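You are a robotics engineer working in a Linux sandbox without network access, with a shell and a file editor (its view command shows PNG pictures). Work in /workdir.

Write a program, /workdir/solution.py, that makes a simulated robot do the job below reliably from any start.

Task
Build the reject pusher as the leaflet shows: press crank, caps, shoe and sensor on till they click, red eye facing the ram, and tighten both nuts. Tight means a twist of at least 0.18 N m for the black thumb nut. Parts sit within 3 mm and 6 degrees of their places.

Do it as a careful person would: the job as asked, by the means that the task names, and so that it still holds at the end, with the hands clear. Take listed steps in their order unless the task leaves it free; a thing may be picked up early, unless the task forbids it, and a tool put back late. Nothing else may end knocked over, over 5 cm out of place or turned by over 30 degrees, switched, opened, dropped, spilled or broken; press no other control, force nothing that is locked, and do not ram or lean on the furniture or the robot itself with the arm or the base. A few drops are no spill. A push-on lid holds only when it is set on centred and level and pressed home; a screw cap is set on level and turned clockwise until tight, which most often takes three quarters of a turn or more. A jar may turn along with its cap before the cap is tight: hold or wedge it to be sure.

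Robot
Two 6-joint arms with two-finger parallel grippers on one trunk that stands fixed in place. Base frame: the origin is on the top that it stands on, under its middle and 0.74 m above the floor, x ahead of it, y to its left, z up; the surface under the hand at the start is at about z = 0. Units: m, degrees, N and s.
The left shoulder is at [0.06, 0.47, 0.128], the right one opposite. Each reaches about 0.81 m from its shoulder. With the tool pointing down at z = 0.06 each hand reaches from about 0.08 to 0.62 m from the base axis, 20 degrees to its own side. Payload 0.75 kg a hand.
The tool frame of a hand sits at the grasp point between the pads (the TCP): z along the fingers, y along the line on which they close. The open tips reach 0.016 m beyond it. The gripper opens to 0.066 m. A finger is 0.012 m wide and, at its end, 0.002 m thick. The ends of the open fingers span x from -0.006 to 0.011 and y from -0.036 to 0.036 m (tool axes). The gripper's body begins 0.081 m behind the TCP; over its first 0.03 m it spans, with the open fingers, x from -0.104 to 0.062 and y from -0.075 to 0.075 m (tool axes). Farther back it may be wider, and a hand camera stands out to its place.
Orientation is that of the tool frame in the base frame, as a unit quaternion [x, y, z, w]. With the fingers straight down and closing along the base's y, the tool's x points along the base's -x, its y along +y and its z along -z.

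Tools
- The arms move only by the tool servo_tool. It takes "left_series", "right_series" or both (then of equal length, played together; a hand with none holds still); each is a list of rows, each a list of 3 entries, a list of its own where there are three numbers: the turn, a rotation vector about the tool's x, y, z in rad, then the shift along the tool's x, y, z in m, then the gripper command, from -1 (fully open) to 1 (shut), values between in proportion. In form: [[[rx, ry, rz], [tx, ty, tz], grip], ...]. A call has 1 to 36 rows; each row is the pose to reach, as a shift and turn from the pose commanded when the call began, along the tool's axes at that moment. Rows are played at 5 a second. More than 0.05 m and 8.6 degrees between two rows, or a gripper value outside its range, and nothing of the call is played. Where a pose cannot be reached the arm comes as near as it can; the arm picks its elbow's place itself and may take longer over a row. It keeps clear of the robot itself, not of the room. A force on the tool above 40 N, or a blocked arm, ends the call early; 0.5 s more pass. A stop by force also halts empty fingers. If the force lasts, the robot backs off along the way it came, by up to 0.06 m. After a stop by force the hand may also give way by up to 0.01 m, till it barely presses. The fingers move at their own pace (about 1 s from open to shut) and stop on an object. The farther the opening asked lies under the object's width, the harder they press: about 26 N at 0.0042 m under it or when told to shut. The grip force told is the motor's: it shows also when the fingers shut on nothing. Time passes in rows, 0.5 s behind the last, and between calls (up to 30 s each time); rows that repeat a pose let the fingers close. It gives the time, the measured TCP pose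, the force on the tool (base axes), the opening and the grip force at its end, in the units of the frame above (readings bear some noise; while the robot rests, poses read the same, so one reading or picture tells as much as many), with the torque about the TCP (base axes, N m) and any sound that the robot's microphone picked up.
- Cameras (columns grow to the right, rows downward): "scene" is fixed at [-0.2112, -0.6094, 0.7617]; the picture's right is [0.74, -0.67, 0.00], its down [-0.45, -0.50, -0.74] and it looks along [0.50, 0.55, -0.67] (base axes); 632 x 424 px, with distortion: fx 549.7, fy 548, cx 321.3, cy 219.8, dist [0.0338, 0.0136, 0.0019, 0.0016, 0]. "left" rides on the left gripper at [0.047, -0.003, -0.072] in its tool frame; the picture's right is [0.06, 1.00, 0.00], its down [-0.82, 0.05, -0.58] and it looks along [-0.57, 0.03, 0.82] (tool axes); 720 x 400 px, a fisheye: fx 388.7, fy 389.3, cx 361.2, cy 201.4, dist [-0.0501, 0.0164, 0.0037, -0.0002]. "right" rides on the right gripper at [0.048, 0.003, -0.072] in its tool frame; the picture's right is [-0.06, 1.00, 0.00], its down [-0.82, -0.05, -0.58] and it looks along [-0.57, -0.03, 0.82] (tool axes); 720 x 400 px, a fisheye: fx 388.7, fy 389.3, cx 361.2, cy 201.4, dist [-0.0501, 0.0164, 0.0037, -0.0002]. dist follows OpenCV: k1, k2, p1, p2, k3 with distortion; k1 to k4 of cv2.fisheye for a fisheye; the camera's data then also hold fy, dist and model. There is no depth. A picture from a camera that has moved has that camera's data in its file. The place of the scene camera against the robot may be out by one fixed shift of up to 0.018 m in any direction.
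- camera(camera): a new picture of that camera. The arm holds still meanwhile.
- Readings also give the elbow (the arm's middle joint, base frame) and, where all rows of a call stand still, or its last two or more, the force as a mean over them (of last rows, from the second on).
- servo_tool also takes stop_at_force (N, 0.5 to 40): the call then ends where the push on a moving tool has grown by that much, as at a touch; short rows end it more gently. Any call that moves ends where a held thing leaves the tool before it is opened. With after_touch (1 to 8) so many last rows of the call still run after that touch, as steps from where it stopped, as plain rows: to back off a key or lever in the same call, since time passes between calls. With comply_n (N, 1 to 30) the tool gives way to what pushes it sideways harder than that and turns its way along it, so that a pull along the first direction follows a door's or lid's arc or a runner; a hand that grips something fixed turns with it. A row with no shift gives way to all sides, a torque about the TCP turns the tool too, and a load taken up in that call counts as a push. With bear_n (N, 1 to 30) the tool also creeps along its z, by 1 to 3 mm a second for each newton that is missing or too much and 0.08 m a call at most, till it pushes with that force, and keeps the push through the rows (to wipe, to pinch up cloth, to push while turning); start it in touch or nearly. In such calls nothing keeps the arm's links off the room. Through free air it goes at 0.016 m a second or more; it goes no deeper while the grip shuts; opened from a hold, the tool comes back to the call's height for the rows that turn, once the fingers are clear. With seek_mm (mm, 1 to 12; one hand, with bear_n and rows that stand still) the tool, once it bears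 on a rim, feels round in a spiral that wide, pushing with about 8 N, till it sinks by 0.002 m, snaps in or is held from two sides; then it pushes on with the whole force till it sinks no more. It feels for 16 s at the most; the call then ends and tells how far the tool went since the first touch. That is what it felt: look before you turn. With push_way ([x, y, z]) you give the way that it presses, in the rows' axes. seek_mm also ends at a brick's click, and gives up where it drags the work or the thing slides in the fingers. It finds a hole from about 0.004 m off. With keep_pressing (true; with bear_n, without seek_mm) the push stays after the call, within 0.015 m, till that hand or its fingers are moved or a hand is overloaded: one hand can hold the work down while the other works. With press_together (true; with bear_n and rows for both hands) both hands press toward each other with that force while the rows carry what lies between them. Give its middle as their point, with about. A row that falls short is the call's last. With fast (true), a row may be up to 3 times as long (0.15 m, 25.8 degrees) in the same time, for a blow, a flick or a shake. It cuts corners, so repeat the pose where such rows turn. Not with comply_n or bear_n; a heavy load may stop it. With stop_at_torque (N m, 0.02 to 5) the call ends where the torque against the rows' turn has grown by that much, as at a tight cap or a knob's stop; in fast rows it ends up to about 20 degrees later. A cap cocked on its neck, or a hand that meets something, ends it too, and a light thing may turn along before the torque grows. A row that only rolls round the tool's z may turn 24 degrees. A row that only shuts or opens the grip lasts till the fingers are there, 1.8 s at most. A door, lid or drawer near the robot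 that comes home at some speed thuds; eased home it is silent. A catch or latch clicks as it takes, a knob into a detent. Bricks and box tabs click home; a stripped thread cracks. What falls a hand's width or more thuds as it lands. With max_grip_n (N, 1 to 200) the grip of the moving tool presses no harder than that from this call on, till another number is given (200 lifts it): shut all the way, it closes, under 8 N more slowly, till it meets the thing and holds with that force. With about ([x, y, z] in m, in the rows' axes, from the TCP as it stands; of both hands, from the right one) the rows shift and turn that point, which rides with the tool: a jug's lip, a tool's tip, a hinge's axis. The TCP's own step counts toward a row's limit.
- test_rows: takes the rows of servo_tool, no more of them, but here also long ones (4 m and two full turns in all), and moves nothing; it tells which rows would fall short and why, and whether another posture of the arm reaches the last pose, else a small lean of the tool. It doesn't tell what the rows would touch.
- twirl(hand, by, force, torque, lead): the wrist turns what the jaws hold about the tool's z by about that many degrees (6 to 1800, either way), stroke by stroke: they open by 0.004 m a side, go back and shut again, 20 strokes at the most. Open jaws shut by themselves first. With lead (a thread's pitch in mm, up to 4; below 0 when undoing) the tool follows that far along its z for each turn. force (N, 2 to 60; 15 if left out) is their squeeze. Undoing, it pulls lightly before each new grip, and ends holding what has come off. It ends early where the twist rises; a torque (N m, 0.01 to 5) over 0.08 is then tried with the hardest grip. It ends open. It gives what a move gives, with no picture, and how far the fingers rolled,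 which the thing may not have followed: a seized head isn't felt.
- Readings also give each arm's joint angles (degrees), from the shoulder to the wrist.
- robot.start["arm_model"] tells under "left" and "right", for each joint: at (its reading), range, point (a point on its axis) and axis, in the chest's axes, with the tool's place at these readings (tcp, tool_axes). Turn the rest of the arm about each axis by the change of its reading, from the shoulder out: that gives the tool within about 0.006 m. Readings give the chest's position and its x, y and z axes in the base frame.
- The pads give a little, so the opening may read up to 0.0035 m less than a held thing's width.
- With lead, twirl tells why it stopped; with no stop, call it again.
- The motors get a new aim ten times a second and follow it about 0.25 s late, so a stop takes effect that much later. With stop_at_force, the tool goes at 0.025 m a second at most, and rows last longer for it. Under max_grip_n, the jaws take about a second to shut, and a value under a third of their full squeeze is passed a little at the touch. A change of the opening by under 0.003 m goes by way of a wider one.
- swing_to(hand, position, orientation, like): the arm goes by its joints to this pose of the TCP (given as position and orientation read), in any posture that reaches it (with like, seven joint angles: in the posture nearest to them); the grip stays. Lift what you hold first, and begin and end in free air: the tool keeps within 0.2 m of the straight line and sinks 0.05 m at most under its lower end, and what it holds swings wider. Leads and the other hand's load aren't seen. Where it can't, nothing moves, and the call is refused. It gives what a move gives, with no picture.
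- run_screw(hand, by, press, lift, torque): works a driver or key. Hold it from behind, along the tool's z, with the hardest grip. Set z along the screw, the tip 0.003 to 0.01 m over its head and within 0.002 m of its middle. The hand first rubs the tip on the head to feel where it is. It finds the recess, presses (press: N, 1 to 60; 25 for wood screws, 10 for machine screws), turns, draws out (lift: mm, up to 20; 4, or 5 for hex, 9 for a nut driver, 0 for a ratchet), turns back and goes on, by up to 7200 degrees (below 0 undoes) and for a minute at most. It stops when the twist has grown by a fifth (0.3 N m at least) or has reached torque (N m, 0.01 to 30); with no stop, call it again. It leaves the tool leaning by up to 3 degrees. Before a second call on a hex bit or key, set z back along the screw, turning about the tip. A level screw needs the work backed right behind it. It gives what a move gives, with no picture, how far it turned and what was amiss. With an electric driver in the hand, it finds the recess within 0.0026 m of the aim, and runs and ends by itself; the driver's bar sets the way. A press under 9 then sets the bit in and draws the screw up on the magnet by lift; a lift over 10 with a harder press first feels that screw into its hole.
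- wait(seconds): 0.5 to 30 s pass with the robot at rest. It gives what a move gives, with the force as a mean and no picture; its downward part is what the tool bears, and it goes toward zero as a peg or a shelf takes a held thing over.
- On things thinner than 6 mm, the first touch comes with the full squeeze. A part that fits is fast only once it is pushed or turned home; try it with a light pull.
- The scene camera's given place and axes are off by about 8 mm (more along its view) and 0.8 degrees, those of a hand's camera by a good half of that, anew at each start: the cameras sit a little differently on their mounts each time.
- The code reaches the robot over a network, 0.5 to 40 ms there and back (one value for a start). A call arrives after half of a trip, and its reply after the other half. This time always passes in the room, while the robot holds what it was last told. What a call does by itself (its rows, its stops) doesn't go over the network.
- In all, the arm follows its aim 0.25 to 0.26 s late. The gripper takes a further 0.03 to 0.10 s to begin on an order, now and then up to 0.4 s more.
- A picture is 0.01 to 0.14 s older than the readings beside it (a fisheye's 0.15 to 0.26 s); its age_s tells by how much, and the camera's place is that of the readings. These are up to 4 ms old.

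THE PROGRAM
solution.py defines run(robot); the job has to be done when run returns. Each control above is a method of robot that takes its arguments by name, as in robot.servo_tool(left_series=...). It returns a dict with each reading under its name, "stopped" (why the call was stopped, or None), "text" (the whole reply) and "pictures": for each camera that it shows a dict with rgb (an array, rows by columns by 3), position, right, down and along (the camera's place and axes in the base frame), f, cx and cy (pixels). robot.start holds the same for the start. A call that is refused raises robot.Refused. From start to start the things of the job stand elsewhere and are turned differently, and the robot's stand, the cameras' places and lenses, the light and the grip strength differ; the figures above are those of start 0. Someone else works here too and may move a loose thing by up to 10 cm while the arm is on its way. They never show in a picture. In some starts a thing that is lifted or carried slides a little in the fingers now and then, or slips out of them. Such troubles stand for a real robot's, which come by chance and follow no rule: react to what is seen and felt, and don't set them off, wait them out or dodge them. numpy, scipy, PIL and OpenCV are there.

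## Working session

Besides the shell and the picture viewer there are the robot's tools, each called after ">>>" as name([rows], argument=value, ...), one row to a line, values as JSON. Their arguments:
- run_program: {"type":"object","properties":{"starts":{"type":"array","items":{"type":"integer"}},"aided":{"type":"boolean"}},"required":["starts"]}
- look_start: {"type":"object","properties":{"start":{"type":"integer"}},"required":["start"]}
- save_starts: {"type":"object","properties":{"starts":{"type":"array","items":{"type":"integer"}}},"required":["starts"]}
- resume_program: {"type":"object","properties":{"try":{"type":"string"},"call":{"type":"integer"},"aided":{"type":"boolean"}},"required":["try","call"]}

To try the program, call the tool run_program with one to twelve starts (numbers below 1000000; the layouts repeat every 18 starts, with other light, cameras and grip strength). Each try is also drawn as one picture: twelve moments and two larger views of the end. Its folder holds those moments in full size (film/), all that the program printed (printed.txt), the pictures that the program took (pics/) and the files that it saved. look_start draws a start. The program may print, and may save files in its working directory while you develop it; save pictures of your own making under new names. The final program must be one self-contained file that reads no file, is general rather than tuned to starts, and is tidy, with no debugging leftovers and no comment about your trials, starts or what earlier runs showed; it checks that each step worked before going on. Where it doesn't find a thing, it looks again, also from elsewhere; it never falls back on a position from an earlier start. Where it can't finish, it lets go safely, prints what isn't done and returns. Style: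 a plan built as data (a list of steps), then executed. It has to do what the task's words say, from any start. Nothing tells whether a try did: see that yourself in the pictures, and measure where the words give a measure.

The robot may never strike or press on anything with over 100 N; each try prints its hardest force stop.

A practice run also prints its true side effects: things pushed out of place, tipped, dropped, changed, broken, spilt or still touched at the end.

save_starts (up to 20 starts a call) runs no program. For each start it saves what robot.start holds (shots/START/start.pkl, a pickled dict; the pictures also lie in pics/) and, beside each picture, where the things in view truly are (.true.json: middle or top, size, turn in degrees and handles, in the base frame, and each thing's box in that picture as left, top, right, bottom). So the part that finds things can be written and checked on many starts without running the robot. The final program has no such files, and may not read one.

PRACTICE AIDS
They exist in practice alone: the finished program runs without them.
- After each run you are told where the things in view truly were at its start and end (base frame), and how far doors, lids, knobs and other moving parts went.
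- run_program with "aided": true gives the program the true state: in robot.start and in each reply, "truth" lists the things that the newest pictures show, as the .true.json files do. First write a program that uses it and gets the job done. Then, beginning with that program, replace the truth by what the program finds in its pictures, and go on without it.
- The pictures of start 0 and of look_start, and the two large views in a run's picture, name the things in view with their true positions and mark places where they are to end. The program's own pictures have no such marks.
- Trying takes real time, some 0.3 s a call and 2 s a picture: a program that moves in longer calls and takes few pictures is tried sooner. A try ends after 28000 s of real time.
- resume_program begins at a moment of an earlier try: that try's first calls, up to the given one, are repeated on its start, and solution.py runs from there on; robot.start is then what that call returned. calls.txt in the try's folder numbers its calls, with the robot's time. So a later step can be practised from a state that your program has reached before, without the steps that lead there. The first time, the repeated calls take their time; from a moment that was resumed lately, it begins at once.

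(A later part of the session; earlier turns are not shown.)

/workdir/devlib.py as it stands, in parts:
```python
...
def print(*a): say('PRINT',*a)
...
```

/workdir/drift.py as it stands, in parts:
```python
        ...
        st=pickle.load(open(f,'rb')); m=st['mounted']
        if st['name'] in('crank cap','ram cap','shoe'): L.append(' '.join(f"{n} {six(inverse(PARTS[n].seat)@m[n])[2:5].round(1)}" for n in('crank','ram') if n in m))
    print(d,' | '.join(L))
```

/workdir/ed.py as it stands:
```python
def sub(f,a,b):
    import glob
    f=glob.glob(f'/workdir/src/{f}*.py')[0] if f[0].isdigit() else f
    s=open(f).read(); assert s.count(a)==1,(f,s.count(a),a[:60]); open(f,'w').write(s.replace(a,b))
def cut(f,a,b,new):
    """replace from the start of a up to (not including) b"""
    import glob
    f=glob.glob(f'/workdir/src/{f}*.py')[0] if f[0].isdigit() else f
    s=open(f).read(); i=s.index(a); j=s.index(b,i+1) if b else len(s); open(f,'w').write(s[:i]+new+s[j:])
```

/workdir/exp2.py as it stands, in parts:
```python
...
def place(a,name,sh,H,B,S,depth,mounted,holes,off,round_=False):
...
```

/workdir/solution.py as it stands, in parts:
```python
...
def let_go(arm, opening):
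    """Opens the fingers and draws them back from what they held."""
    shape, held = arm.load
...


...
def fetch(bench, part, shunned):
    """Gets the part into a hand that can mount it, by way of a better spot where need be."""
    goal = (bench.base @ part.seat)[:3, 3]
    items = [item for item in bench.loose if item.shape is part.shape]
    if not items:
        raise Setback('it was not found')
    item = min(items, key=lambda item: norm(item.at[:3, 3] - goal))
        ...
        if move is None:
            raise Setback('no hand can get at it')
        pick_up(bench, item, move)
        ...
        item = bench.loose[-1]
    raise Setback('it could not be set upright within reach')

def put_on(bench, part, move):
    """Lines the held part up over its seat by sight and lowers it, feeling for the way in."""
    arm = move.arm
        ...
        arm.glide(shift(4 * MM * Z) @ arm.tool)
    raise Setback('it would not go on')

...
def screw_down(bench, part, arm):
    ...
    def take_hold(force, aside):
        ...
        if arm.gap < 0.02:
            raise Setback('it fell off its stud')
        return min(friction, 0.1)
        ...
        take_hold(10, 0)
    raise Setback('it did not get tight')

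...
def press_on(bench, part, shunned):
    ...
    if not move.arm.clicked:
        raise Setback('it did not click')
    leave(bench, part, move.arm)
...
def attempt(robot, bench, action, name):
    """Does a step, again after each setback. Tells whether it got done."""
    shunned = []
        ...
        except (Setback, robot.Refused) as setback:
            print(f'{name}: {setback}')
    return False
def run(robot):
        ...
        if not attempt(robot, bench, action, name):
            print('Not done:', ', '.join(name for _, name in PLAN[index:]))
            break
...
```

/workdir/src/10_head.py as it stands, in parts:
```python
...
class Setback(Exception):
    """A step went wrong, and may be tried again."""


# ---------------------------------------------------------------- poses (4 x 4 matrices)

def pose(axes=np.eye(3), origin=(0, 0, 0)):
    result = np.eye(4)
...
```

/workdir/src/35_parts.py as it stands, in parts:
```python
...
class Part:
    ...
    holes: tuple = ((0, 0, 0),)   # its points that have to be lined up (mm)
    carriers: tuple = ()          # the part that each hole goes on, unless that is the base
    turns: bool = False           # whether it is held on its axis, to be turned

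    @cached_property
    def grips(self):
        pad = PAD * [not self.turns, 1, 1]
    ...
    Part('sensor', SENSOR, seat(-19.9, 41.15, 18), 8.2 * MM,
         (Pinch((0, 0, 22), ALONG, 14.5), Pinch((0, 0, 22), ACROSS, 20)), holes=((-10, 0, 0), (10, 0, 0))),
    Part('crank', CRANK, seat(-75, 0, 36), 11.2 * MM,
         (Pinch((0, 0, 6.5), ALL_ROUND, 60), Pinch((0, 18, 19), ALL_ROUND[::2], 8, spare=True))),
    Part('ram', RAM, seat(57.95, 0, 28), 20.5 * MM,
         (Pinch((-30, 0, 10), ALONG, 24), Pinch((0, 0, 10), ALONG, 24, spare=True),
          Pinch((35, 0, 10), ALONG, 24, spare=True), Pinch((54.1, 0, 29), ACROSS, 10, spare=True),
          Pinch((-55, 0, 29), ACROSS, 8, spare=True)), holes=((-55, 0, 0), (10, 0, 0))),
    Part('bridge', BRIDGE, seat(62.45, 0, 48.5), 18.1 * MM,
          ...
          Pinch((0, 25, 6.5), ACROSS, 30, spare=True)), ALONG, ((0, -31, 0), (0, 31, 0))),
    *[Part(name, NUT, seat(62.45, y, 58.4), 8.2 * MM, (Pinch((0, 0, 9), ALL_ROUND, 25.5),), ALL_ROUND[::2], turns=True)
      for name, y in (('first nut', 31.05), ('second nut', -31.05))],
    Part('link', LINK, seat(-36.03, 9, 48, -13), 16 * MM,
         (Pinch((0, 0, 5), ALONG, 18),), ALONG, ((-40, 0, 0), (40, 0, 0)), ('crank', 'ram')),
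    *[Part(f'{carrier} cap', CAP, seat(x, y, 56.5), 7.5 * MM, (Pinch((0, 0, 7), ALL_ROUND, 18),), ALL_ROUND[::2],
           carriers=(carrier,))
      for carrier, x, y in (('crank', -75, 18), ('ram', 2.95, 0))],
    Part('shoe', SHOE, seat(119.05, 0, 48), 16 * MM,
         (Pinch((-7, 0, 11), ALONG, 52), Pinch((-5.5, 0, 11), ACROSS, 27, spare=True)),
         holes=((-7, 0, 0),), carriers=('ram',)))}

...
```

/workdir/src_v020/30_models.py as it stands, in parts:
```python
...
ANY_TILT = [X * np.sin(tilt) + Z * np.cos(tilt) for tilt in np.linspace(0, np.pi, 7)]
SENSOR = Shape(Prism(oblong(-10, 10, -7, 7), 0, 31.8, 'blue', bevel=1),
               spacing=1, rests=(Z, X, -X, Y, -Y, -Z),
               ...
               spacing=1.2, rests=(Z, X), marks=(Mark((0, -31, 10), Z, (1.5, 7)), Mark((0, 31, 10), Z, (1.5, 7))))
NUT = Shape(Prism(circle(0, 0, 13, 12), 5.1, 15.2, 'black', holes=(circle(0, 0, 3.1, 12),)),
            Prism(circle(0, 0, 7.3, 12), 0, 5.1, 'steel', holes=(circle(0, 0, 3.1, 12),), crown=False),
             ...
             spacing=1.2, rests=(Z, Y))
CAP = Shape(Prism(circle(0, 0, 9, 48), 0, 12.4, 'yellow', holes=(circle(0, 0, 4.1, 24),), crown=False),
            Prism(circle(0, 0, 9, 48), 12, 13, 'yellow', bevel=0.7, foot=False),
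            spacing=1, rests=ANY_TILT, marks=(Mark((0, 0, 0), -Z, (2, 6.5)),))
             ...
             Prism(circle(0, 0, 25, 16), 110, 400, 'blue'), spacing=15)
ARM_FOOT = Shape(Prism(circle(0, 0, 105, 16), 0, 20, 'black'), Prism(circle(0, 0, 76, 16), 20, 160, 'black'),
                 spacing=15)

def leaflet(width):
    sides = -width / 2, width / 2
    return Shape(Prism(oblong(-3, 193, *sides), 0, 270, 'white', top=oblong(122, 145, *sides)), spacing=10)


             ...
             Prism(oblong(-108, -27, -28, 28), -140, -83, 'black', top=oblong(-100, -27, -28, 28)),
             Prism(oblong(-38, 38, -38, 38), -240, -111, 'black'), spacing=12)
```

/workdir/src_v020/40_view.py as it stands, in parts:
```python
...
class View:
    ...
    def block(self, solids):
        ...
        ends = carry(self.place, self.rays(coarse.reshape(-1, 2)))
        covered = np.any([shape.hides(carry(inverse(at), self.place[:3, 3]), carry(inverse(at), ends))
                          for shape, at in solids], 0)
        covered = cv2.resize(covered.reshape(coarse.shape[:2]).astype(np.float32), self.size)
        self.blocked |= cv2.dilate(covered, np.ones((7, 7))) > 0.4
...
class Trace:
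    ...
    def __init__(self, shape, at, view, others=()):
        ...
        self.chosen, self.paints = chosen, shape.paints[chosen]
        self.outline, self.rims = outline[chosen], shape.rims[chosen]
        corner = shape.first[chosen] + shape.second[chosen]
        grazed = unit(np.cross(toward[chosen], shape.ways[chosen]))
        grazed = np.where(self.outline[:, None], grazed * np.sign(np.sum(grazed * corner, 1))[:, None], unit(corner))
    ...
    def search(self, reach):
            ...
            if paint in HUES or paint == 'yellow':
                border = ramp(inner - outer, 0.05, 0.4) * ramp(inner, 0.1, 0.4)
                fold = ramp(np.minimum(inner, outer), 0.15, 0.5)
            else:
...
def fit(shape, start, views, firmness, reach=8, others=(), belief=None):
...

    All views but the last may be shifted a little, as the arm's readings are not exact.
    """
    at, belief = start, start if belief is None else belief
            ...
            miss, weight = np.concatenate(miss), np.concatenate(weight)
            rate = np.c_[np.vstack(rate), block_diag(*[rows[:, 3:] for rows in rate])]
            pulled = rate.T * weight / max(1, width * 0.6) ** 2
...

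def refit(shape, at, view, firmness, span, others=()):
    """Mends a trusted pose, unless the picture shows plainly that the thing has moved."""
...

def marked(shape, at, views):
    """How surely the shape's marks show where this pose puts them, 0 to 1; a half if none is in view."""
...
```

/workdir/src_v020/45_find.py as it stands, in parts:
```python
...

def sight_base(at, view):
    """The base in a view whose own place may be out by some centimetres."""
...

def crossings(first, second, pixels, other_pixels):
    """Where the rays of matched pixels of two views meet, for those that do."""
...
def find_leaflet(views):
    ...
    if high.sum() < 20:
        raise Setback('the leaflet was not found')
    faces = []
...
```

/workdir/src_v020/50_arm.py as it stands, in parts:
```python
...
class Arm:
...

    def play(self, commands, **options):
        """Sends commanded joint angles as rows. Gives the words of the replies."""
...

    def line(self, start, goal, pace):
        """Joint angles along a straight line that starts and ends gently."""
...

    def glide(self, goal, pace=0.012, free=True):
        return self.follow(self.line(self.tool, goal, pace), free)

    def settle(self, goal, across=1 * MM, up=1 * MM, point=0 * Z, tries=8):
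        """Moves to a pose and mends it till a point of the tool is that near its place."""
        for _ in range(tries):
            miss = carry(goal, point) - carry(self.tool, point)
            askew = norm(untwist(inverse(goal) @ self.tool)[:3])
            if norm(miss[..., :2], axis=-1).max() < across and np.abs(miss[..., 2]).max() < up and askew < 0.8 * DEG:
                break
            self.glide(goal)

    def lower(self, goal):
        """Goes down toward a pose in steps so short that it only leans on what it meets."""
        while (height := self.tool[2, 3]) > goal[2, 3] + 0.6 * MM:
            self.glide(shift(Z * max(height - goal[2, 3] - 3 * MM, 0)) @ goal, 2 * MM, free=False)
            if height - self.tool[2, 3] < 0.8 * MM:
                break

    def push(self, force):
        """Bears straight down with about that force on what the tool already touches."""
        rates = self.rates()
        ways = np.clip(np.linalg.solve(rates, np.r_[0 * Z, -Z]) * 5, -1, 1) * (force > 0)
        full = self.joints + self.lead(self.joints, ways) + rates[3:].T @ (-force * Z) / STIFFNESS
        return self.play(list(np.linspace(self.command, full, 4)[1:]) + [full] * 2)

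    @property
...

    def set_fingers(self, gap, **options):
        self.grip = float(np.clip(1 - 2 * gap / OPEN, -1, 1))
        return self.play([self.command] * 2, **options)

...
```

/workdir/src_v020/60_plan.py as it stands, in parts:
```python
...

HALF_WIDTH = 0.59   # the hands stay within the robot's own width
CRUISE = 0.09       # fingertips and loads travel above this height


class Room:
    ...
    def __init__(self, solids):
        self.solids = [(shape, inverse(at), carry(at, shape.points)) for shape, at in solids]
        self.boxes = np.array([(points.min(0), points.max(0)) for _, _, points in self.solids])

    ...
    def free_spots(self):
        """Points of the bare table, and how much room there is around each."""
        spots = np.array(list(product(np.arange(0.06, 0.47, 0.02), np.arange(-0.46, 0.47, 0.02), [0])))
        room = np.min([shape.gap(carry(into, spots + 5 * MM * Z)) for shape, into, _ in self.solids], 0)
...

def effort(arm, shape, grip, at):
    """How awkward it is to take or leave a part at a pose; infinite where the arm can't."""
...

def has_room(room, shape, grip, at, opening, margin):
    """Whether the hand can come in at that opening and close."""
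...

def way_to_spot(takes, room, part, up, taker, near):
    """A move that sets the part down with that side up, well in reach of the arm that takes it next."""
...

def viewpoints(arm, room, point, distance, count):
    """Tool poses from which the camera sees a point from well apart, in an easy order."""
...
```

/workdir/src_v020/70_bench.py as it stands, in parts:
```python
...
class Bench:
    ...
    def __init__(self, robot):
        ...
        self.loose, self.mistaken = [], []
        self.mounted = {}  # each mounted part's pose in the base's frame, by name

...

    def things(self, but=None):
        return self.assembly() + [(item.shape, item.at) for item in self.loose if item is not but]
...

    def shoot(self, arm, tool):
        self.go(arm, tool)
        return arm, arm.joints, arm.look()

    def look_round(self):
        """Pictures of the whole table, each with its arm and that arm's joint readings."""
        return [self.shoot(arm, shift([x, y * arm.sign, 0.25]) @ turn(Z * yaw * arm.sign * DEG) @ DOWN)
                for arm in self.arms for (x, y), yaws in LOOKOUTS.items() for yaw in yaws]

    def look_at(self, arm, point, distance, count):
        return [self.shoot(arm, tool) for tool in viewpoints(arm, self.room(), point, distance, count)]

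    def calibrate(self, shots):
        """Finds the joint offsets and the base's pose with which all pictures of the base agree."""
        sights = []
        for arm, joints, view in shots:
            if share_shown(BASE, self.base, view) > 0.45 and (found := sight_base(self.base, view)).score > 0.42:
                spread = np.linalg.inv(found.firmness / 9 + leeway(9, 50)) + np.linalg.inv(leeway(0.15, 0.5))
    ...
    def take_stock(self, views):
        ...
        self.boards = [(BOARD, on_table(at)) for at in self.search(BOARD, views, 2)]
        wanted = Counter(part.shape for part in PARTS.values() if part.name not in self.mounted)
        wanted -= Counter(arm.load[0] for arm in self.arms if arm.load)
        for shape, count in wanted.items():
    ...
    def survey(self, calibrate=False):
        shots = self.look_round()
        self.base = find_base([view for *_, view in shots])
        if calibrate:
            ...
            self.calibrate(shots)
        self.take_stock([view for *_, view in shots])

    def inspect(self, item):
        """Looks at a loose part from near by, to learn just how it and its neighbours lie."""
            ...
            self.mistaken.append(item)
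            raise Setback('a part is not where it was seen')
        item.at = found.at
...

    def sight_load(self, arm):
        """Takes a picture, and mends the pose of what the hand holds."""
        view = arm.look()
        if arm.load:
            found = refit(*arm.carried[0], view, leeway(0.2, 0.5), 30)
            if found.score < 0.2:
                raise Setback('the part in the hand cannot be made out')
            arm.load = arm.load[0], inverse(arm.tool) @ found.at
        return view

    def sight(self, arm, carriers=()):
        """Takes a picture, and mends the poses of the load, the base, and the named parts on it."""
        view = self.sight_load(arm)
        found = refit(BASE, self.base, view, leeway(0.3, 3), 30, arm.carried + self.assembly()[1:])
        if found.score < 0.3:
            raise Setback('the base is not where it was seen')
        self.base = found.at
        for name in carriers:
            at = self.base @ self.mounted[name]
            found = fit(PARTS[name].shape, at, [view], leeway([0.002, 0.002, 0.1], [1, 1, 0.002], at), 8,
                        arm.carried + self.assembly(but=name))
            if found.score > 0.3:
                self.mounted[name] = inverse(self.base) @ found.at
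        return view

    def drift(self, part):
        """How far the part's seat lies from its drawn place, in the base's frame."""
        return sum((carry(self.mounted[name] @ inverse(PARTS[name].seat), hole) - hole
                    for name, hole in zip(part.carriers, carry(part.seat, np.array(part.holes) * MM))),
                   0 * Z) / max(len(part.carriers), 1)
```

View /workdir/v/a.png

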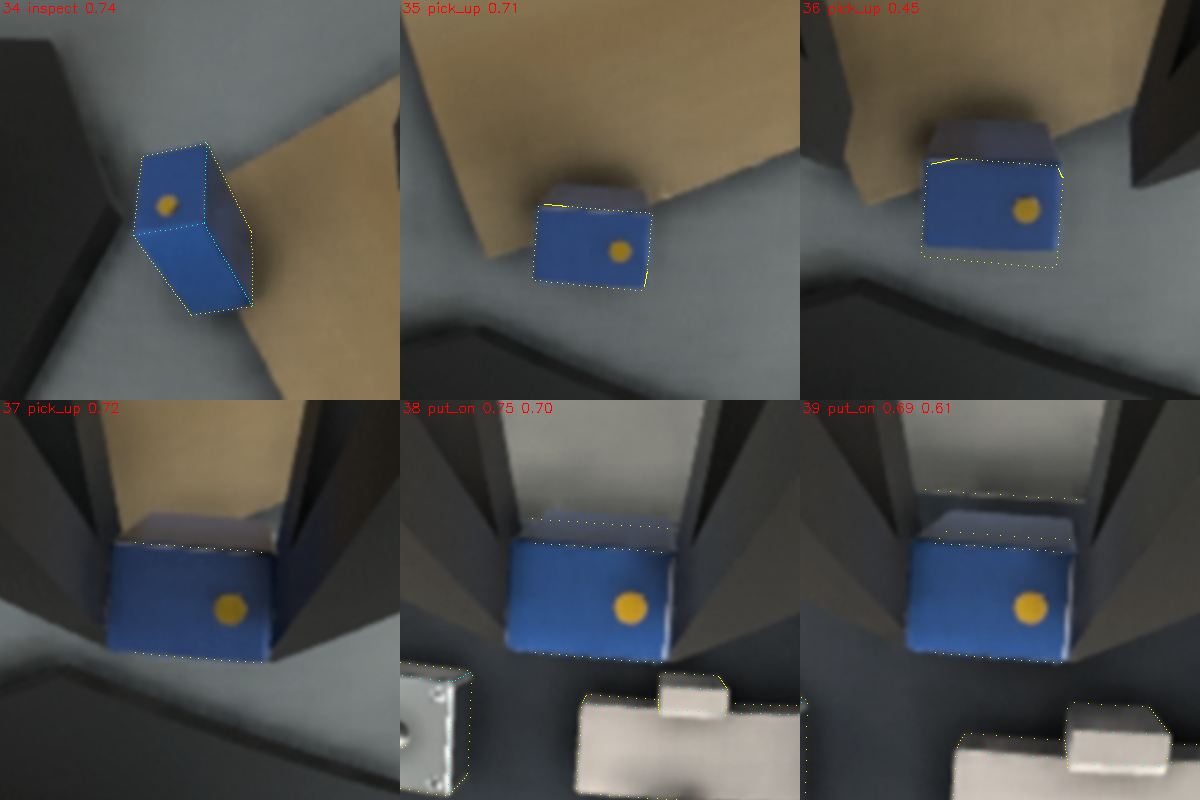

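```bash
cd /workdir && python - <<'E'
from ed import *
# ---- head
sub('10','''    """A step went wrong, and may be tried again."""
''','''    """A step went wrong, and may be tried again."""


class Lost(Setback):
    """Something is not where it was last seen, so the table has to be looked over anew."""
''')
# ---- models
sub('30',"Prism(oblong(-10, 10, -7, 7), 0, 31.8,","Prism(oblong(-10, 10, -7, 7), 0, 31.9,")
sub('30',"circle(0, 0, 13, 12), 5.1","circle(0, 0, 12.9, 12), 5.1")
sub('30',"circle(0, 0, 9, 48), 0, 12.4,","circle(0, 0, 8.8, 48), 0, 12.1,")
sub('30',"circle(0, 0, 9, 48), 12, 13, 'yellow', bevel=0.7","circle(0, 0, 8.8, 48), 11.8, 12.8, 'yellow', bevel=0.9")
cut('30','ARM_FOOT =','\n\n\ndef leaflet','''ARM_FOOT = Shape(Prism(circle(0, 0, 134, 8), 0, 29, 'black').moved(turn(Z * 22.5 * DEG)),
                 Prism(circle(0, 0, 94, 16), 29, 120, 'black'), Prism(circle(0, 0, 76, 16), 120, 160, 'black'),
                 spacing=10)''')
sub('30','''             Prism(oblong(-38, 38, -38, 38), -240, -111, 'black'), spacing=12)''',
'''             Prism(circle(0, 0, 62, 8), -250, -125, 'black'), spacing=12)''')
# ---- parts
cut('35',"    carriers: tuple","\n    @cached_property",'''    turns: bool = False           # whether it is held on its axis, to be turned
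    topple: float = 20 * DEG      # the tilt from which it safely settles when let go
    play: float = 2.7 * MM        # how far from its seat it may end
''')
sub('35',"holes=((-10, 0, 0), (10, 0, 0))),","\n         holes=((-10, 0, 0), (10, 0, 0)), topple=8 * DEG),")
sub('35',"ACROSS, 20)), \n","ACROSS, 20)),\n")
sub('35',"holes=((-55, 0, 0), (10, 0, 0))),","holes=((-55, 0, 0), (10, 0, 0)), play=1.5 * MM),")
sub('35',"ALL_ROUND[::2], turns=True)","ALL_ROUND[::2],\n           turns=True, topple=15 * DEG)")
sub('35',", ('crank', 'ram')),","),")
cut('35',"    *[Part(f'{carrier} cap'","    Part('shoe'",'''    *[Part(name, CAP, seat(x, y, 56.5), 7.5 * MM, (Pinch((0, 0, 7), ALL_ROUND, 18),), ALL_ROUND[::2])
      for name, x, y in (('crank cap', -75, 18), ('ram cap', 2.95, 0))],
''')
sub('35',''' 27, spare=True)),
         holes=((-7, 0, 0),), carriers=('ram',)))}''',''' 27, spare=True)), holes=((-7, 0, 0),)))}''')
# ---- view
sub('40','''        self.outline, self.rims = outline[chosen], shape.rims[chosen]
''','''        self.outline, self.rims = outline[chosen], shape.rims[chosen]
        self.glancing = (~shape.rounded & (np.maximum(first, second) < 0.33))[chosen]  # such faces lose their colour
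''')
sub('40','''                border = ramp(inner - outer, 0.05, 0.4) * ramp(inner, 0.1, 0.4)
''','''                border = np.maximum(ramp(inner - outer, 0.05, 0.4) * ramp(inner, 0.1, 0.4),
                                    0.5 * self.glancing[rows, None])
''')
sub('40','''    All views but the last may be shifted a little, as the arm's readings are not exact.
''','''    All views but the last may be shifted a little, as the arm's readings are not exact,
    and an outline that blur has swollen all round is not taken for a nearer one.
''')
cut('40',"            rate = np.c_[np.vstack(rate), block","    worth = ",'''            rate = np.c_[np.vstack(rate), block_diag(*[rows[:, 3:] for rows in rate]),
                         np.concatenate([trace.outline for trace in traces])]
            pulled = rate.T * weight / max(1, width * 0.6) ** 2
            step = np.linalg.solve(
                pulled @ rate + block_diag(firmness, np.diag(holds), 2),
                pulled @ miss + np.r_[firmness @ untwist(inverse(at) @ belief), -holds * nudges.ravel(), 0])
            at, nudges = at @ twist(step[:6]), nudges + step[6:-1].reshape(-1, 3)
''')
cut('40',"def refit(","def marked",'''def refit(shape, at, view, firmness, span, others=(), if_moved=None):
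    """Mends a trusted pose, unless the picture shows plainly that the thing has moved."""
    near = fit(shape, at, [view], firmness, 8, others)
    moved = hunt(shape, [at], view, span, firmness if if_moved is None else if_moved, others, at)
    return moved if moved.score > near.score + 0.05 + 4 / (moved.count + 1) else near


''')
# ---- find
cut('45',"def sight_base(","def crossings",'''def sight_base(shape, at, view):
    """The base in a view whose own place may be out by some centimetres."""
    guesses = [shift(Z * height * MM) @ turned(at, Z * angle * DEG)
               for angle, height in product(range(-10, 11, 5), (-12, 0, 12))]
    return hunt(shape, guesses, view, 60, leeway(5, 20))


def find_base(shape, views):
    best = Fit(None, 0.35)
    for spot, angle in product(spots(BASE, views, 3, 15 * MM), (0, np.pi)):
        at = turned(spot, Z * angle)
        views = sorted(views, key=lambda view: norm(view.place[:3, 3] - at[:3, 3]) - share_shown(BASE, at, view))
        for view in views[:3]:
            found = sight_base(shape, at, view)
            if found.share > 0.5 and found.score > best.score:
                best = found
    if best.at is None:
        raise Lost('the base was not found')
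    return on_table(best.at)


''')
sub('45',"raise Setback('the leaflet was not found')","raise Lost('the leaflet was not found')")
# ---- arm
cut('50',"    def play(self","    def line(self",'''    def send(self, rows, **options):
        """Plays rows, each a turn and a shift."""
        rows = [[row[:3], row[3:], self.grip] for row in np.round(rows, 7).tolist()]
        reply = self.note(self.robot.servo_tool(**{f'{self.side}_series': rows}, **options))
        if reply['stopped'] or 'out of reach' in reply['text']:
            self.command = self.joints
            raise Setback(reply['stopped'] or f'the {self.side} arm fell short')

    def play(self, commands, **options):
        """Sends commanded joint angles as rows."""
        steps = [self.command]
        for command in commands:
            change = untwist(inverse(self.forward(steps[-1])) @ self.forward(command))
            count = int(max(norm(change[:3]) / (8 * DEG), norm(change[3:]) / 0.046)) + 1
            steps += list(np.linspace(steps[-1], command, count + 1)[1:])
        for first in range(1, len(steps), 36):
            back, batch = inverse(self.forward(self.command)), steps[first:first + 36]
            self.send([untwist(back @ self.forward(step)) for step in batch], **options)
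            self.command = batch[-1]

    def roll(self, by, **options):
        """Turns the last joint alone; clockwise as seen from above where the angle is positive."""
        angles = np.linspace(0, by, int(abs(by) / (22 * DEG)) + 2)
        self.send([[0, 0, angle, 0, 0, 0] for angle in [*angles[1:], by]], **options)
        self.command = self.command + by * np.eye(6)[5]

    def follow(self, path, free=True):
        """Moves through true joint angles. In free air, learns from where the joints come to rest."""
        before = self.joints
        ways, commands = np.zeros(6), []
        for joints in np.array(path) - self.offsets:
            ways = np.clip(ways + (joints - before) / (0.1 * SLACK), -1, 1)
            commands.append(joints + self.lead(joints, ways))
            before = joints
        self.play(commands + commands[-1:] * 2)
        if free:
            if 'leant on' in self.reply['text']:
                raise Setback(f'the {self.side} arm touched something')
            short = np.clip(before - self.joints, -0.5 * DEG, 0.5 * DEG) * (np.abs(ways) > 0.9)
            self.sag -= 0.12 * short
            self.slack = np.clip(self.slack + 0.08 * ways * short, 0.3 * SLACK, 2 * SLACK)

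''')
cut('50',"    def glide(self","    def push(self",'''    def glide(self, goal, pace=0.012, free=True):
        self.follow(self.line(self.tool, goal, pace), free)

    def settle(self, goal, within, points=(PAD,)):
        """Moves to a pose and mends it till these points of the tool are about that near their places.

        Each move ends a little off by chance, so less is asked each time. Tells whether it got there.
        """
        for count in range(9):
            miss = norm((carry(goal, points) - carry(self.tool, points)) * [1, 1, 0.6], axis=1).max()
            askew = norm(untwist(inverse(goal) @ self.tool)[:3])
            if max(miss / within, askew / DEG) < 1 + 0.2 * count:
                return True
            if count > 1 and miss > 5 * MM:
                break
            self.glide(goal)
        return False

    def lower(self, goal):
        """Goes down toward a pose till something clicks, in steps so short that it only rests on what it meets."""
        self.clicked, stalls = False, 0
        while stalls < 2 and not self.clicked and (height := self.tool[2, 3]) > goal[2, 3] + 0.6 * MM:
            self.glide(shift(Z * max(height - goal[2, 3] - 3 * MM, 0)) @ goal, 2 * MM, free=False)
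            stalls = stalls + 1 if height - self.tool[2, 3] < 1 * MM else 0

''')
sub('50',"        return self.play(list(np.linspace(self.command, full","        self.play(list(np.linspace(self.command, full")
sub('50','''    def set_fingers(self, gap, **options):
        self.grip = float(np.clip(1 - 2 * gap / OPEN, -1, 1))
        return self.play([self.command] * 2, **options)''','''    def set_fingers(self, gap):
        self.grip = float(np.clip(1 - 2 * gap / OPEN, -1, 1))
        self.play([self.command] * 2)''')
# ---- planner
sub('60',"for _, _, points in self.solids])","for _, _, points in self.solids]).reshape(-1, 2, 3)")
sub('60',"np.arange(0.06, 0.47, 0.02), np.arange(-0.46, 0.47, 0.02)","np.arange(0.06, 0.47, 0.025), np.arange(-0.45, 0.46, 0.025)")
cut('60',"def way_to_spot(","def viewpoints",'''def laying(part, grip, up):
    """The pose in which a grip can leave the part on a bare table to settle with that side up, if there is one."""
    back = -grip.at[:3, 2]
    tip = np.clip(between(up, back) - 30 * DEG, 0, part.topple)
    if between(up, back) - tip > STEEPEST:
        return None
    at = part.shape.laid(carry(turn(unit(swing(up, back)) * tip), up), 0, 0 * Z)
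    return at if has_room(Room([]), part.shape, grip, at, min(OPEN, grip.width + 0.02), 0.3 * MM) else None


def way_to_spot(takes, room, part, up, taker, near):
    """A move that sets the part down with that side up, well in reach of the arm that takes it next."""
    spots, around = room.free_spots()
    reach = norm(spots[:, :2] - taker.shoulder[:2], axis=1)
    prices = (25 * np.maximum(np.abs(reach - 0.39) - 0.08, 0) + 2 * norm(spots - near, axis=1)
              + 1.5 * ramp(around, part.shape.radius + 0.04, 0.03))
    layings = [(cost, move, at) for cost, move in takes if (at := laying(part, move.grip, up)) is not None]
    layings.sort(key=lambda option: option[0] + slant(option[2] @ option[1].grip.at))
    options = []
    for (cost, move, at), yaw in product(layings[:12], ALL_ROUND[::2]):
        foot, at = move.arm.shoulder * [1, 1, 0], turn(Z * yaw * DEG) @ at
        radii = np.round(norm(spots - foot, axis=1) / 0.02) * 0.02
        for radius in set(radii[radii < 0.7]):
            total = cost + effort(move.arm, part.shape, move.grip, shift(foot + radius * X) @ at)
            options += [(total + prices[k], move, at, spots[k]) for k in np.flatnonzero(radii == radius)
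                        if total < np.inf]
    sequels = [grip for grip in part.grips if options and between(up, -grip.at[:3, 2]) < STEEPEST
               and (up[2] > 0.99 or laying(part, grip, Z) is not None)]
    for _, move, at, spot in sorted(options, key=lambda option: option[0])[:2500]:
        target = shift(spot) @ turn(Z * heading(spot - move.arm.shoulder)) @ at

        def works(arm, grip):
            return (effort(arm, part.shape, grip, target) < np.inf
                    and has_room(room, part.shape, grip, target, min(OPEN, grip.width + 0.02), 0.3 * MM))

        if (room.gap(part.shape, shift(0.012 * Z) @ target) > 0.011 and works(move.arm, move.grip)
                and any(works(taker, grip) for grip in sequels)):
            return Move(move.arm, move.grip, move.opening, target)
    return None


def way_through(arm, room, goal):
    """Joint angles that take the hand and its load over everything to a pose."""
    def solids(joints):
        tool = arm.forward(joints)
        return hand(tool, arm.gap) + ([(arm.load[0], tool @ arm.load[1])] if arm.load else [])

    def gap(joints):
        return min(room.gap(*solid) for solid in solids(joints))

    def raised(joints, height):
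        for _ in range(2):
            lowest = min(carry(at, shape.points)[:, 2].min() for shape, at in solids(joints))
            joints = arm.nearest(shift(Z * max(height - lowest, 0)) @ arm.forward(joints))
        return joints

    def is_clear(joints, needed):
        """Near either end of the way, no more room is asked than there is at that end."""
        here = arm.forward(joints)[:3, 3]
        return gap(joints) >= min(needed, *[min(there, 0.7 * there) - 1 * MM + 0.2 * max(norm(here - point) - 0.05, 0)
                                            for there, point in ends])

    start, end = arm.joints + arm.offsets, arm.nearest(goal)
    ends = [(gap(joints), arm.forward(joints)[:3, 3]) for joints in (start, end)]
    first, last = [np.r_[joints[0], arm.solve(arm.home)[1:5], joints[5]] for joints in (start, end)]
    for needed, via, height in product((0.012, 0.004), ([], [first], [last], [first, last]), (CRUISE, 0.16, 0)):
        path = arm.sweep([start, raised(start, height), *via, raised(end, height), end])
        if all(is_clear(joints, needed) for joints in path):
            return path
    raise Setback(f'the {arm.side} arm has no free way')


''')
sub('60',"CRUISE = 0.09       # fingertips and loads travel above this height\n","CRUISE = 0.09       # fingertips and loads travel above this height\nSTEEPEST = 56 * DEG  # the most that a hand may tilt near the table\n")
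cut('60',"def effort(","def has_room",'''def slant(tool):
    """The cost of a hand's tilt."""
    return (np.arccos(min(-tool[2, 2], 1)) / (25 * DEG)) ** 2 if -tool[2, 2] > np.cos(STEEPEST) else np.inf


def effort(arm, shape, grip, at):
    """How awkward it is to take or leave a part at a pose; infinite where the arm can't."""
    tool = at @ grip.at
    if slant(tool) == np.inf or (strain := arm.strain(tool)) == np.inf:
        return np.inf
    strains = strain, arm.strain(at @ drawn_back(shape, grip, 6 * MM)), arm.strain(shift(0.026 * Z) @ tool)
    return 0.5 * max(strains) + slant(tool)


''')
sub('60',"HALF_WIDTH = 0.59   #","HALF_WIDTH = 0.59    #"); sub('60',"CRUISE = 0.09       #","CRUISE = 0.09        #")
# ---- bench
cut('70',"        self.mounted = {}","    def things(",'''        self.mounted = ()     # the names of the parts that sit in their places
        self.threaded = None  # the nut that is on its stud but not yet tight
        self.stale = True     # whether the table has to be looked over
        self.surveys = 0

    def assembly(self):
        if self.base is None:
            return []
        parts = [PARTS[name] for name in self.mounted] + [self.threaded] * bool(self.threaded)
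        return [(BASE, self.base), (MOTOR, self.base)] + [(part.shape, self.base @ part.seat) for part in parts]

''')
cut('70',"    def shoot(","    def look_at",'''    def shoot(self, arm, tool):
        """A picture from a pose, with its arm and that arm's joint readings."""
        self.go(arm, tool)
        view = arm.look()
        view.block(arm.carried)
        return arm, arm.joints, view

    def look_round(self):
        """Pictures of the whole table, from other places than the time before."""
        height, aside = ((0.25, 0), (0.22, -20), (0.27, 15))[self.surveys % 3]
        self.surveys += 1
        return [self.shoot(arm, shift([x, y * arm.sign, height]) @ turn(Z * (yaw + aside) * arm.sign * DEG) @ DOWN)
                for arm in self.arms for (x, y), yaws in LOOKOUTS.items() for yaw in yaws]

''')
sub('70',"            if share_shown(BASE, self.base, view) > 0.45 and (found := sight_base(self.base, view)).score > 0.42:",
"            if share_shown(BASE, self.base, view) > 0.45 and (found := sight_base(BASE, self.base, view)).score > 0.42:")
sub('70',"if part.name not in self.mounted)\n        wanted -= Counter(arm.load[0] for arm in self.arms if arm.load)",
 ")\n        wanted -= Counter(shape for shape, _ in self.assembly() + self.arms[0].carried + self.arms[1].carried)")
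sub('70',"PARTS.values() )","PARTS.values())")
sub('70',"find_base([view","find_base(built(self.mounted), [view")
sub('70',"        self.take_stock([view for *_, view in shots])\n","        self.take_stock([view for *_, view in shots])\n        self.stale = False\n")
sub('70',"raise Setback('a part is not where it was seen')","raise Lost('it is not where it was seen')")
cut('70',"    def sight_load(",None,'''    def sight_load(self, arm):
        """Takes a picture, and mends the pose of what the hand holds."""
        view = arm.look()
        for shape, at in arm.carried:
            slid = leeway([0.5, 2.5, 0.5], [1.2, 0.5, 1.2], arm.load[1])
            found = refit(shape, at, view, leeway(0.25, 0.5), 24, if_moved=slid)
            if found.score < 0.2:
                raise Setback('it cannot be made out in the hand')
            arm.load = shape, inverse(arm.tool) @ found.at
        return view

    def mend_base(self, view, in_the_way):
        found = refit(built(self.mounted), self.base, view, leeway(0.3, 3), 45, in_the_way + [(MOTOR, self.base)])
        if found.score < 0.36:
            raise Lost('the base is not where it was seen')
        self.base = found.at

    def sight(self, arm):
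        """Takes a picture, and mends the poses of the load and the base."""
        view = self.sight_load(arm)
        self.mend_base(view, arm.carried)

    def measure(self, arm, part):
        """Looks from two sides at a part on or just over its seat. Gives its fit in the base's frame."""
        point = carry(self.base @ part.seat, part.shape.middle)
        views = [view for *_, view in self.look_at(arm, point, 0.14 + 0.6 * part.shape.radius, 2)]
        for view in views:
            self.mend_base(view, [(part.shape, self.base @ part.seat)])
            view.place = inverse(self.base) @ view.place
        others = [(built(self.mounted), pose())]
        return max((fit(part.shape, shift(Z * height) @ part.seat, views, leeway(1, 3), 12, others)
                    for height in np.arange(0, part.entry, 4 * MM)), key=lambda found: found.score)


''')
sub('40','''        covered = np.any([shape.hides(carry(inverse(at), self.place[:3, 3]), carry(inverse(at), ends))
                          for shape, at in solids], 0)
''','''        covered = np.zeros(len(ends), bool)
        for shape, at in solids:
            covered |= shape.hides(carry(inverse(at), self.place[:3, 3]), carry(inverse(at), ends))
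''')
E
cat > src/80_work.py <<'E'
# ---------------------------------------------------------------- handling parts

PECKS = [0 * Z] + [carry(turn(Z * angle * DEG), radius * MM * X)
                   for radius, angles in ((0, (0,)), (1.2, (0, 180, 90, 270)), (2.2, (45, 225, 135, 315)))
                   for angle in angles]
FREE_RUN = 5.4 * 360 * DEG  # a nut spins freely for somewhat more than this
TIGHT = 0.32                # N m; well over what is asked, as the reading is rough
TWIST_RATE = 0.025 / DEG    # N m per radian by which the twist of a seated nut grows at most


def pick_up(bench, item, move):
    arm, grip, shape, at = move.arm, move.grip, item.shape, item.at
    bench.go(arm, at @ drawn_back(shape, grip, 0.025))
    for span in (36, 14):
        found = refit(shape, at, arm.look(), leeway([0.05, 0.05, 1], [3, 3, 0.15], at), span, bench.things(item))
        if found.score < 0.25 or norm(found.at[:3, 3] - item.at[:3, 3]) > 0.015:
            raise Setback('it has moved')
        at = found.at
        if abs(arm.gap - move.opening) > 1.5 * MM:
            arm.set_fingers(move.opening)
        arm.settle(at @ drawn_back(shape, grip, 6 * MM), 1.2 * MM)
    if not arm.settle(at @ grip.at, 0.7 * MM):
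        raise Setback('the fingers did not get round it')
    held = inverse(arm.tool) @ at
    arm.set_fingers(0)
    if not -4.5 * MM < arm.gap - grip.width < 2.5 * MM:
        raise Setback('the fingers missed it')
    pinched = held @ grip.at @ shift(PAD)
    arm.load = shape, shift(-Y * pinched[1, 3]) @ turned(held, swing(pinched[:3, 1], Y), pinched[:3, 3])
    bench.loose.remove(item)
    arm.glide(shift(0.024 * Z) @ arm.tool)
    bench.sight_load(arm)


def let_go(arm, opening):
    """Opens the fingers and draws them back from what they held."""
    shape, held = arm.load
    points = carry(held, shape.points)
    arm.set_fingers(opening)
    arm.load = None
    arm.glide(arm.tool @ shift(Z * (points[:, 2].min(where=np.abs(points[:, 0]) < 0.022, initial=0) - 0.034)))


def set_down(bench, arm, target):
    shape, held = arm.load
    tool = target @ inverse(held)
    bench.go(arm, shift(0.022 * Z) @ tool)
    arm.settle(shift(6 * MM * Z) @ tool, 2 * MM)
    arm.lower(shift(-4 * MM * Z) @ tool)
    bench.loose.append(Loose(shape, level(target, carry(target, shape.middle))))
    let_go(arm, arm.gap + 0.02)
    arm.set_fingers(OPEN)


def fetch(bench, part, tried):
    """Gets the part into a hand that can mount it, by way of a better spot where need be.

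    Grips tried before are shunned, and those used now are added to them.
    """
    goal, shunned = (bench.base @ part.seat)[:3, 3], tuple(tried)
    items = [item for item in bench.loose if item.shape is part.shape]
    if not items:
        raise Lost('it was not found')
    item = min(items, key=lambda item: norm(item.at[:3, 3] - goal))
    for _ in range(4):
        bench.inspect(item)
        room = bench.room(but=item)
        takes = ways_to_take(bench.arms, room, part, item.at, shunned)
        move = way_to_seat(takes, room, part, bench.base)
        for up in [up for up in part.shape.rests if up[2] > 0.99 or abs(up[2]) < 0.01]:
            move = move or way_to_spot(takes, room, part, up, bench.nearest_arm(goal), item.at[:3, 3])
        if move is None:
            raise Lost('no hand can get at it')
        tried.append(move.grip)
        pick_up(bench, item, move)
        if move.seat is not None:
            return move
        set_down(bench, move.arm, move.target)
        item = bench.loose[-1]
    raise Setback('it could not be set upright within reach')


def over(bench, move, offset):
    """The tool's pose that holds the part at an offset from its seat."""
    return bench.base @ shift(offset) @ move.seat @ inverse(move.arm.load[1])


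def line_up(bench, part, move, height):
    """Brings the held part to a height over its seat, till a new picture changes nothing."""
    arm = move.arm
    for _ in range(4):
        goal, holes = over(bench, move, height * Z), carry(arm.load[1], np.array(part.holes) * MM)
        arm.settle(goal, 0.6 * MM, holes)
        bench.sight(arm)
        if np.abs(carry(over(bench, move, height * Z), holes) - carry(goal, holes))[:, :2].max() < 0.5 * MM:
            break


def put_on(bench, part, move):
    """Lines the held part up over its seat by sight and lowers it, feeling for the way in."""
    arm = move.arm
    bench.go(arm, over(bench, move, max(CRUISE - part.seat[2, 3], part.entry + 0.02) * Z))
    bench.sight(arm)
    for aside in PECKS:
        line_up(bench, part, move, part.entry + 5 * MM)
        arm.settle(over(bench, move, aside + (part.entry + 2 * MM) * Z), 0.5 * MM,
                   carry(arm.load[1], np.array(part.holes) * MM))
        arm.lower(over(bench, move, aside - 2 * MM * Z))
        depth = (over(bench, move, part.entry * Z) - arm.tool)[2, 3]
        if arm.clicked or depth > (1.4 if part.turns else 4) * MM:
            return
        arm.glide(shift(4 * MM * Z) @ arm.tool, free=False)
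    raise Setback('it would not go on')


def confirm(bench, part, arm):
    """Lifts the empty hand off a part on its seat, and makes sure by sight that the part sits there."""
    arm.glide(shift(0.025 * Z) @ arm.tool)
    arm.set_fingers(OPEN)
    found = bench.measure(arm, part)
    if found.score < 0.33:
        raise Lost('it does not show in its place')
    miss = untwist(inverse(part.seat) @ found.at)
    if norm(miss[3:5]) > part.play or miss[5] > 2.7 * MM or norm(miss[:2 if len(part.twins) > 2 else 3]) > 5 * DEG:
        if part is not bench.threaded:
            bench.loose.append(Loose(part.shape, bench.base @ found.at))
        raise Setback('it does not sit right')


def roll_range(bench, arm, opening):
    """Between which angles the last joint can turn the hand where it is."""
    room, joints = Room(bench.stand + bench.leaflet), arm.joints + arm.offsets
    barred = [angle for angle in np.arange(-165, 166, 5) * DEG
              if not room.fits(arm.forward(np.r_[joints[:5], angle]), opening, 6 * MM)]
    return (max([angle for angle in barred if angle < joints[5]], default=-165 * DEG) + 5 * DEG,
            min([angle for angle in barred if angle >= joints[5]], default=165 * DEG) - 5 * DEG)


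def screw_down(bench, part, arm, free_run):
    """Turns a nut on its stud stroke by stroke: fast through its free run, then step by step till it is tight."""
    def hold(angle, lift=0.0):
        upright = bench.base @ part.seat @ shift((18.5 * MM + lift) * Z) @ DOWN
        return arm.forward(np.r_[arm.solve(upright)[:5], angle])

    opening = 36 * MM
    arm.set_fingers(opening)
    arm.load = None
    if not free_run:
        bench.go(arm, max((hold(angle * DEG, 0.03) for angle in range(-150, 151, 50)),
                          key=lambda tool: bench.room().gap(PALM, tool)))
    first, last = roll_range(bench, arm, opening)
    for _ in range(int(12 * 360 * DEG / max(last - first, 90 * DEG))):
        arm.roll(first - arm.command[5])
        bench.mend_base(arm.look(), bench.assembly()[-1:])
        if not arm.settle(hold(first), 0.8 * MM, [0 * Z]):
            raise Setback('the fingers did not get round it')
        friction = min(abs(arm.reading('torque')[2]), 0.1)
        arm.set_fingers(0)
        if arm.gap < 20 * MM:
            bench.threaded = None
            raise Lost('it fell off its stud')
        if free_run > 0:
            arm.push(3)
            arm.roll(min(free_run, last - first), stop_at_torque=0.25)
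            free_run -= last - first
        while free_run <= 0 and arm.command[5] < last - 10 * DEG and arm.gap > 22 * MM:
            missing = TIGHT + friction - arm.reading('torque')[2]
            arm.roll(np.clip(missing / TWIST_RATE, 4 * DEG, 13 * DEG))
            if arm.reading('torque')[2] > TIGHT + friction:
                arm.set_fingers(opening)
                return
        arm.set_fingers(opening)
    raise Setback('it did not get tight')


def free_hands(bench):
    """Draws the hands back to their homes after a setback."""
    for arm in sorted(bench.arms, key=lambda arm: arm.tool[2, 3]):
        if arm.load:
            arm.set_fingers(0)
            if arm.gap < 4 * MM:
                arm.load, bench.stale = None, True
        elif arm.grip == 1:
            arm.set_fingers(arm.gap + 0.01)
        if arm.tool[2, 3] < 0.12:
            arm.glide(shift(0.03 * Z) @ arm.tool if arm.load else arm.tool @ shift(-0.03 * Z), free=False)
        bench.park(arm)
        arm.reset(arm.home)
        if not arm.load:
            arm.set_fingers(OPEN)


def unload(bench):
    """Sets down what the hands still hold."""
    for arm in [arm for arm in bench.arms if arm.load]:
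        shape, held = arm.load
        part = next(part for part in PARTS.values() if part.shape is shape)
        takes = [(0, Move(arm, Grip(inverse(held) @ shift(-3 * MM * Z), arm.gap, 0, True, 0), OPEN))]
        moves = (way_to_spot(takes, bench.room(), part, up, arm, arm.tool[:3, 3]) for up in shape.rests)
        if not (move := next(filter(None, moves), None)):
            raise Lost('there is no spot to set it down')
        set_down(bench, arm, move.target)


E
cat > src/90_plan.py <<'E'
# ---------------------------------------------------------------- the steps

def get_ready(bench, _part, _tried):
    for arm in bench.arms:
        arm.find_camera()
        arm.reset(arm.home)
    bench.survey(calibrate=True)


def press_on(bench, part, tried):
    move = fetch(bench, part, tried)
    arm = move.arm
    put_on(bench, part, move)
    for force in (12, 18, 18, 24):
        if not arm.clicked:
            arm.push(force)
    if not arm.clicked:
        raise Setback('it did not click')
    let_go(arm, arm.gap + 8 * MM)
    confirm(bench, part, arm)
    if not arm.clicked:
        bench.loose.append(Loose(part.shape, bench.base @ part.seat))
        raise Setback('it popped loose')


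def lay_on(bench, part, tried):
    move = fetch(bench, part, tried)
    put_on(bench, part, move)
    let_go(move.arm, move.arm.gap + 8 * MM)
    confirm(bench, part, move.arm)


def lay_in(bench, part, tried):
    """Lays a part in a slot, and shifts it along that to its place."""
    move = fetch(bench, part, tried)
    put_on(bench, part, move)
    line_up(bench, part, move, 1 * MM)
    let_go(move.arm, move.arm.gap + 8 * MM)
    confirm(bench, part, move.arm)


def screw_on(bench, part, tried):
    if part is bench.threaded:
        arm, free_run = bench.nearest_arm((bench.base @ part.seat)[:3, 3]), 0
    else:
        move = fetch(bench, part, tried)
        put_on(bench, part, move)
        arm, free_run, bench.threaded = move.arm, FREE_RUN, part
    screw_down(bench, part, arm, free_run)
    confirm(bench, part, arm)
    bench.threaded = None


PLAN = [
    (get_ready, 'survey'),
    (press_on, 'sensor'),
    (press_on, 'crank'),
    (lay_in, 'ram'),
    (lay_on, 'bridge'),
    (screw_on, 'first nut'),
    (screw_on, 'second nut'),
    (lay_on, 'link'),
    (press_on, 'crank cap'),
    (press_on, 'ram cap'),
    (press_on, 'shoe'),
]
TRIES = 6


def attempt(robot, bench, action, name):
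    """Does a step, again after each setback. Tells whether it got done."""
    part, tried = PARTS.get(name), []
    for count in range(TRIES):
        try:
            if count:
                free_hands(bench)
            if part and bench.stale:
                bench.survey()
            unload(bench)
            action(bench, part, tried)
        except (Setback, robot.Refused) as setback:
            print(f'{name}: {setback}')
            bench.stale |= isinstance(setback, Lost)
        else:
            bench.mounted += (name,) if part else ()
            return True
    return False


def stand_clear(robot, bench, troubled):
    """Leaves both hands empty and away from the work."""
    for count in range(3):
        try:
            if troubled or count:
                free_hands(bench)
            unload(bench)
            for arm in bench.arms:
                bench.park(arm)
            return
        except (Setback, robot.Refused) as setback:
            print(f'standing clear: {setback}')


def run(robot):
    bench, steps = Bench(robot), list(PLAN)
    while steps and attempt(robot, bench, *steps[0]):
        steps.pop(0)
    stand_clear(robot, bench, troubled=bool(steps))
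    if steps:
        print('Not done:', ', '.join(name for _, name in steps))
E
cat src/*.py > /tmp/s.py; python -m pyflakes /tmp/s.py 2>&1 | head; python -c "exec(open('/tmp/s.py').read())"; awk 'length>120' /tmp/s.py
```

```text
python3.13: No module named pyflakes
```

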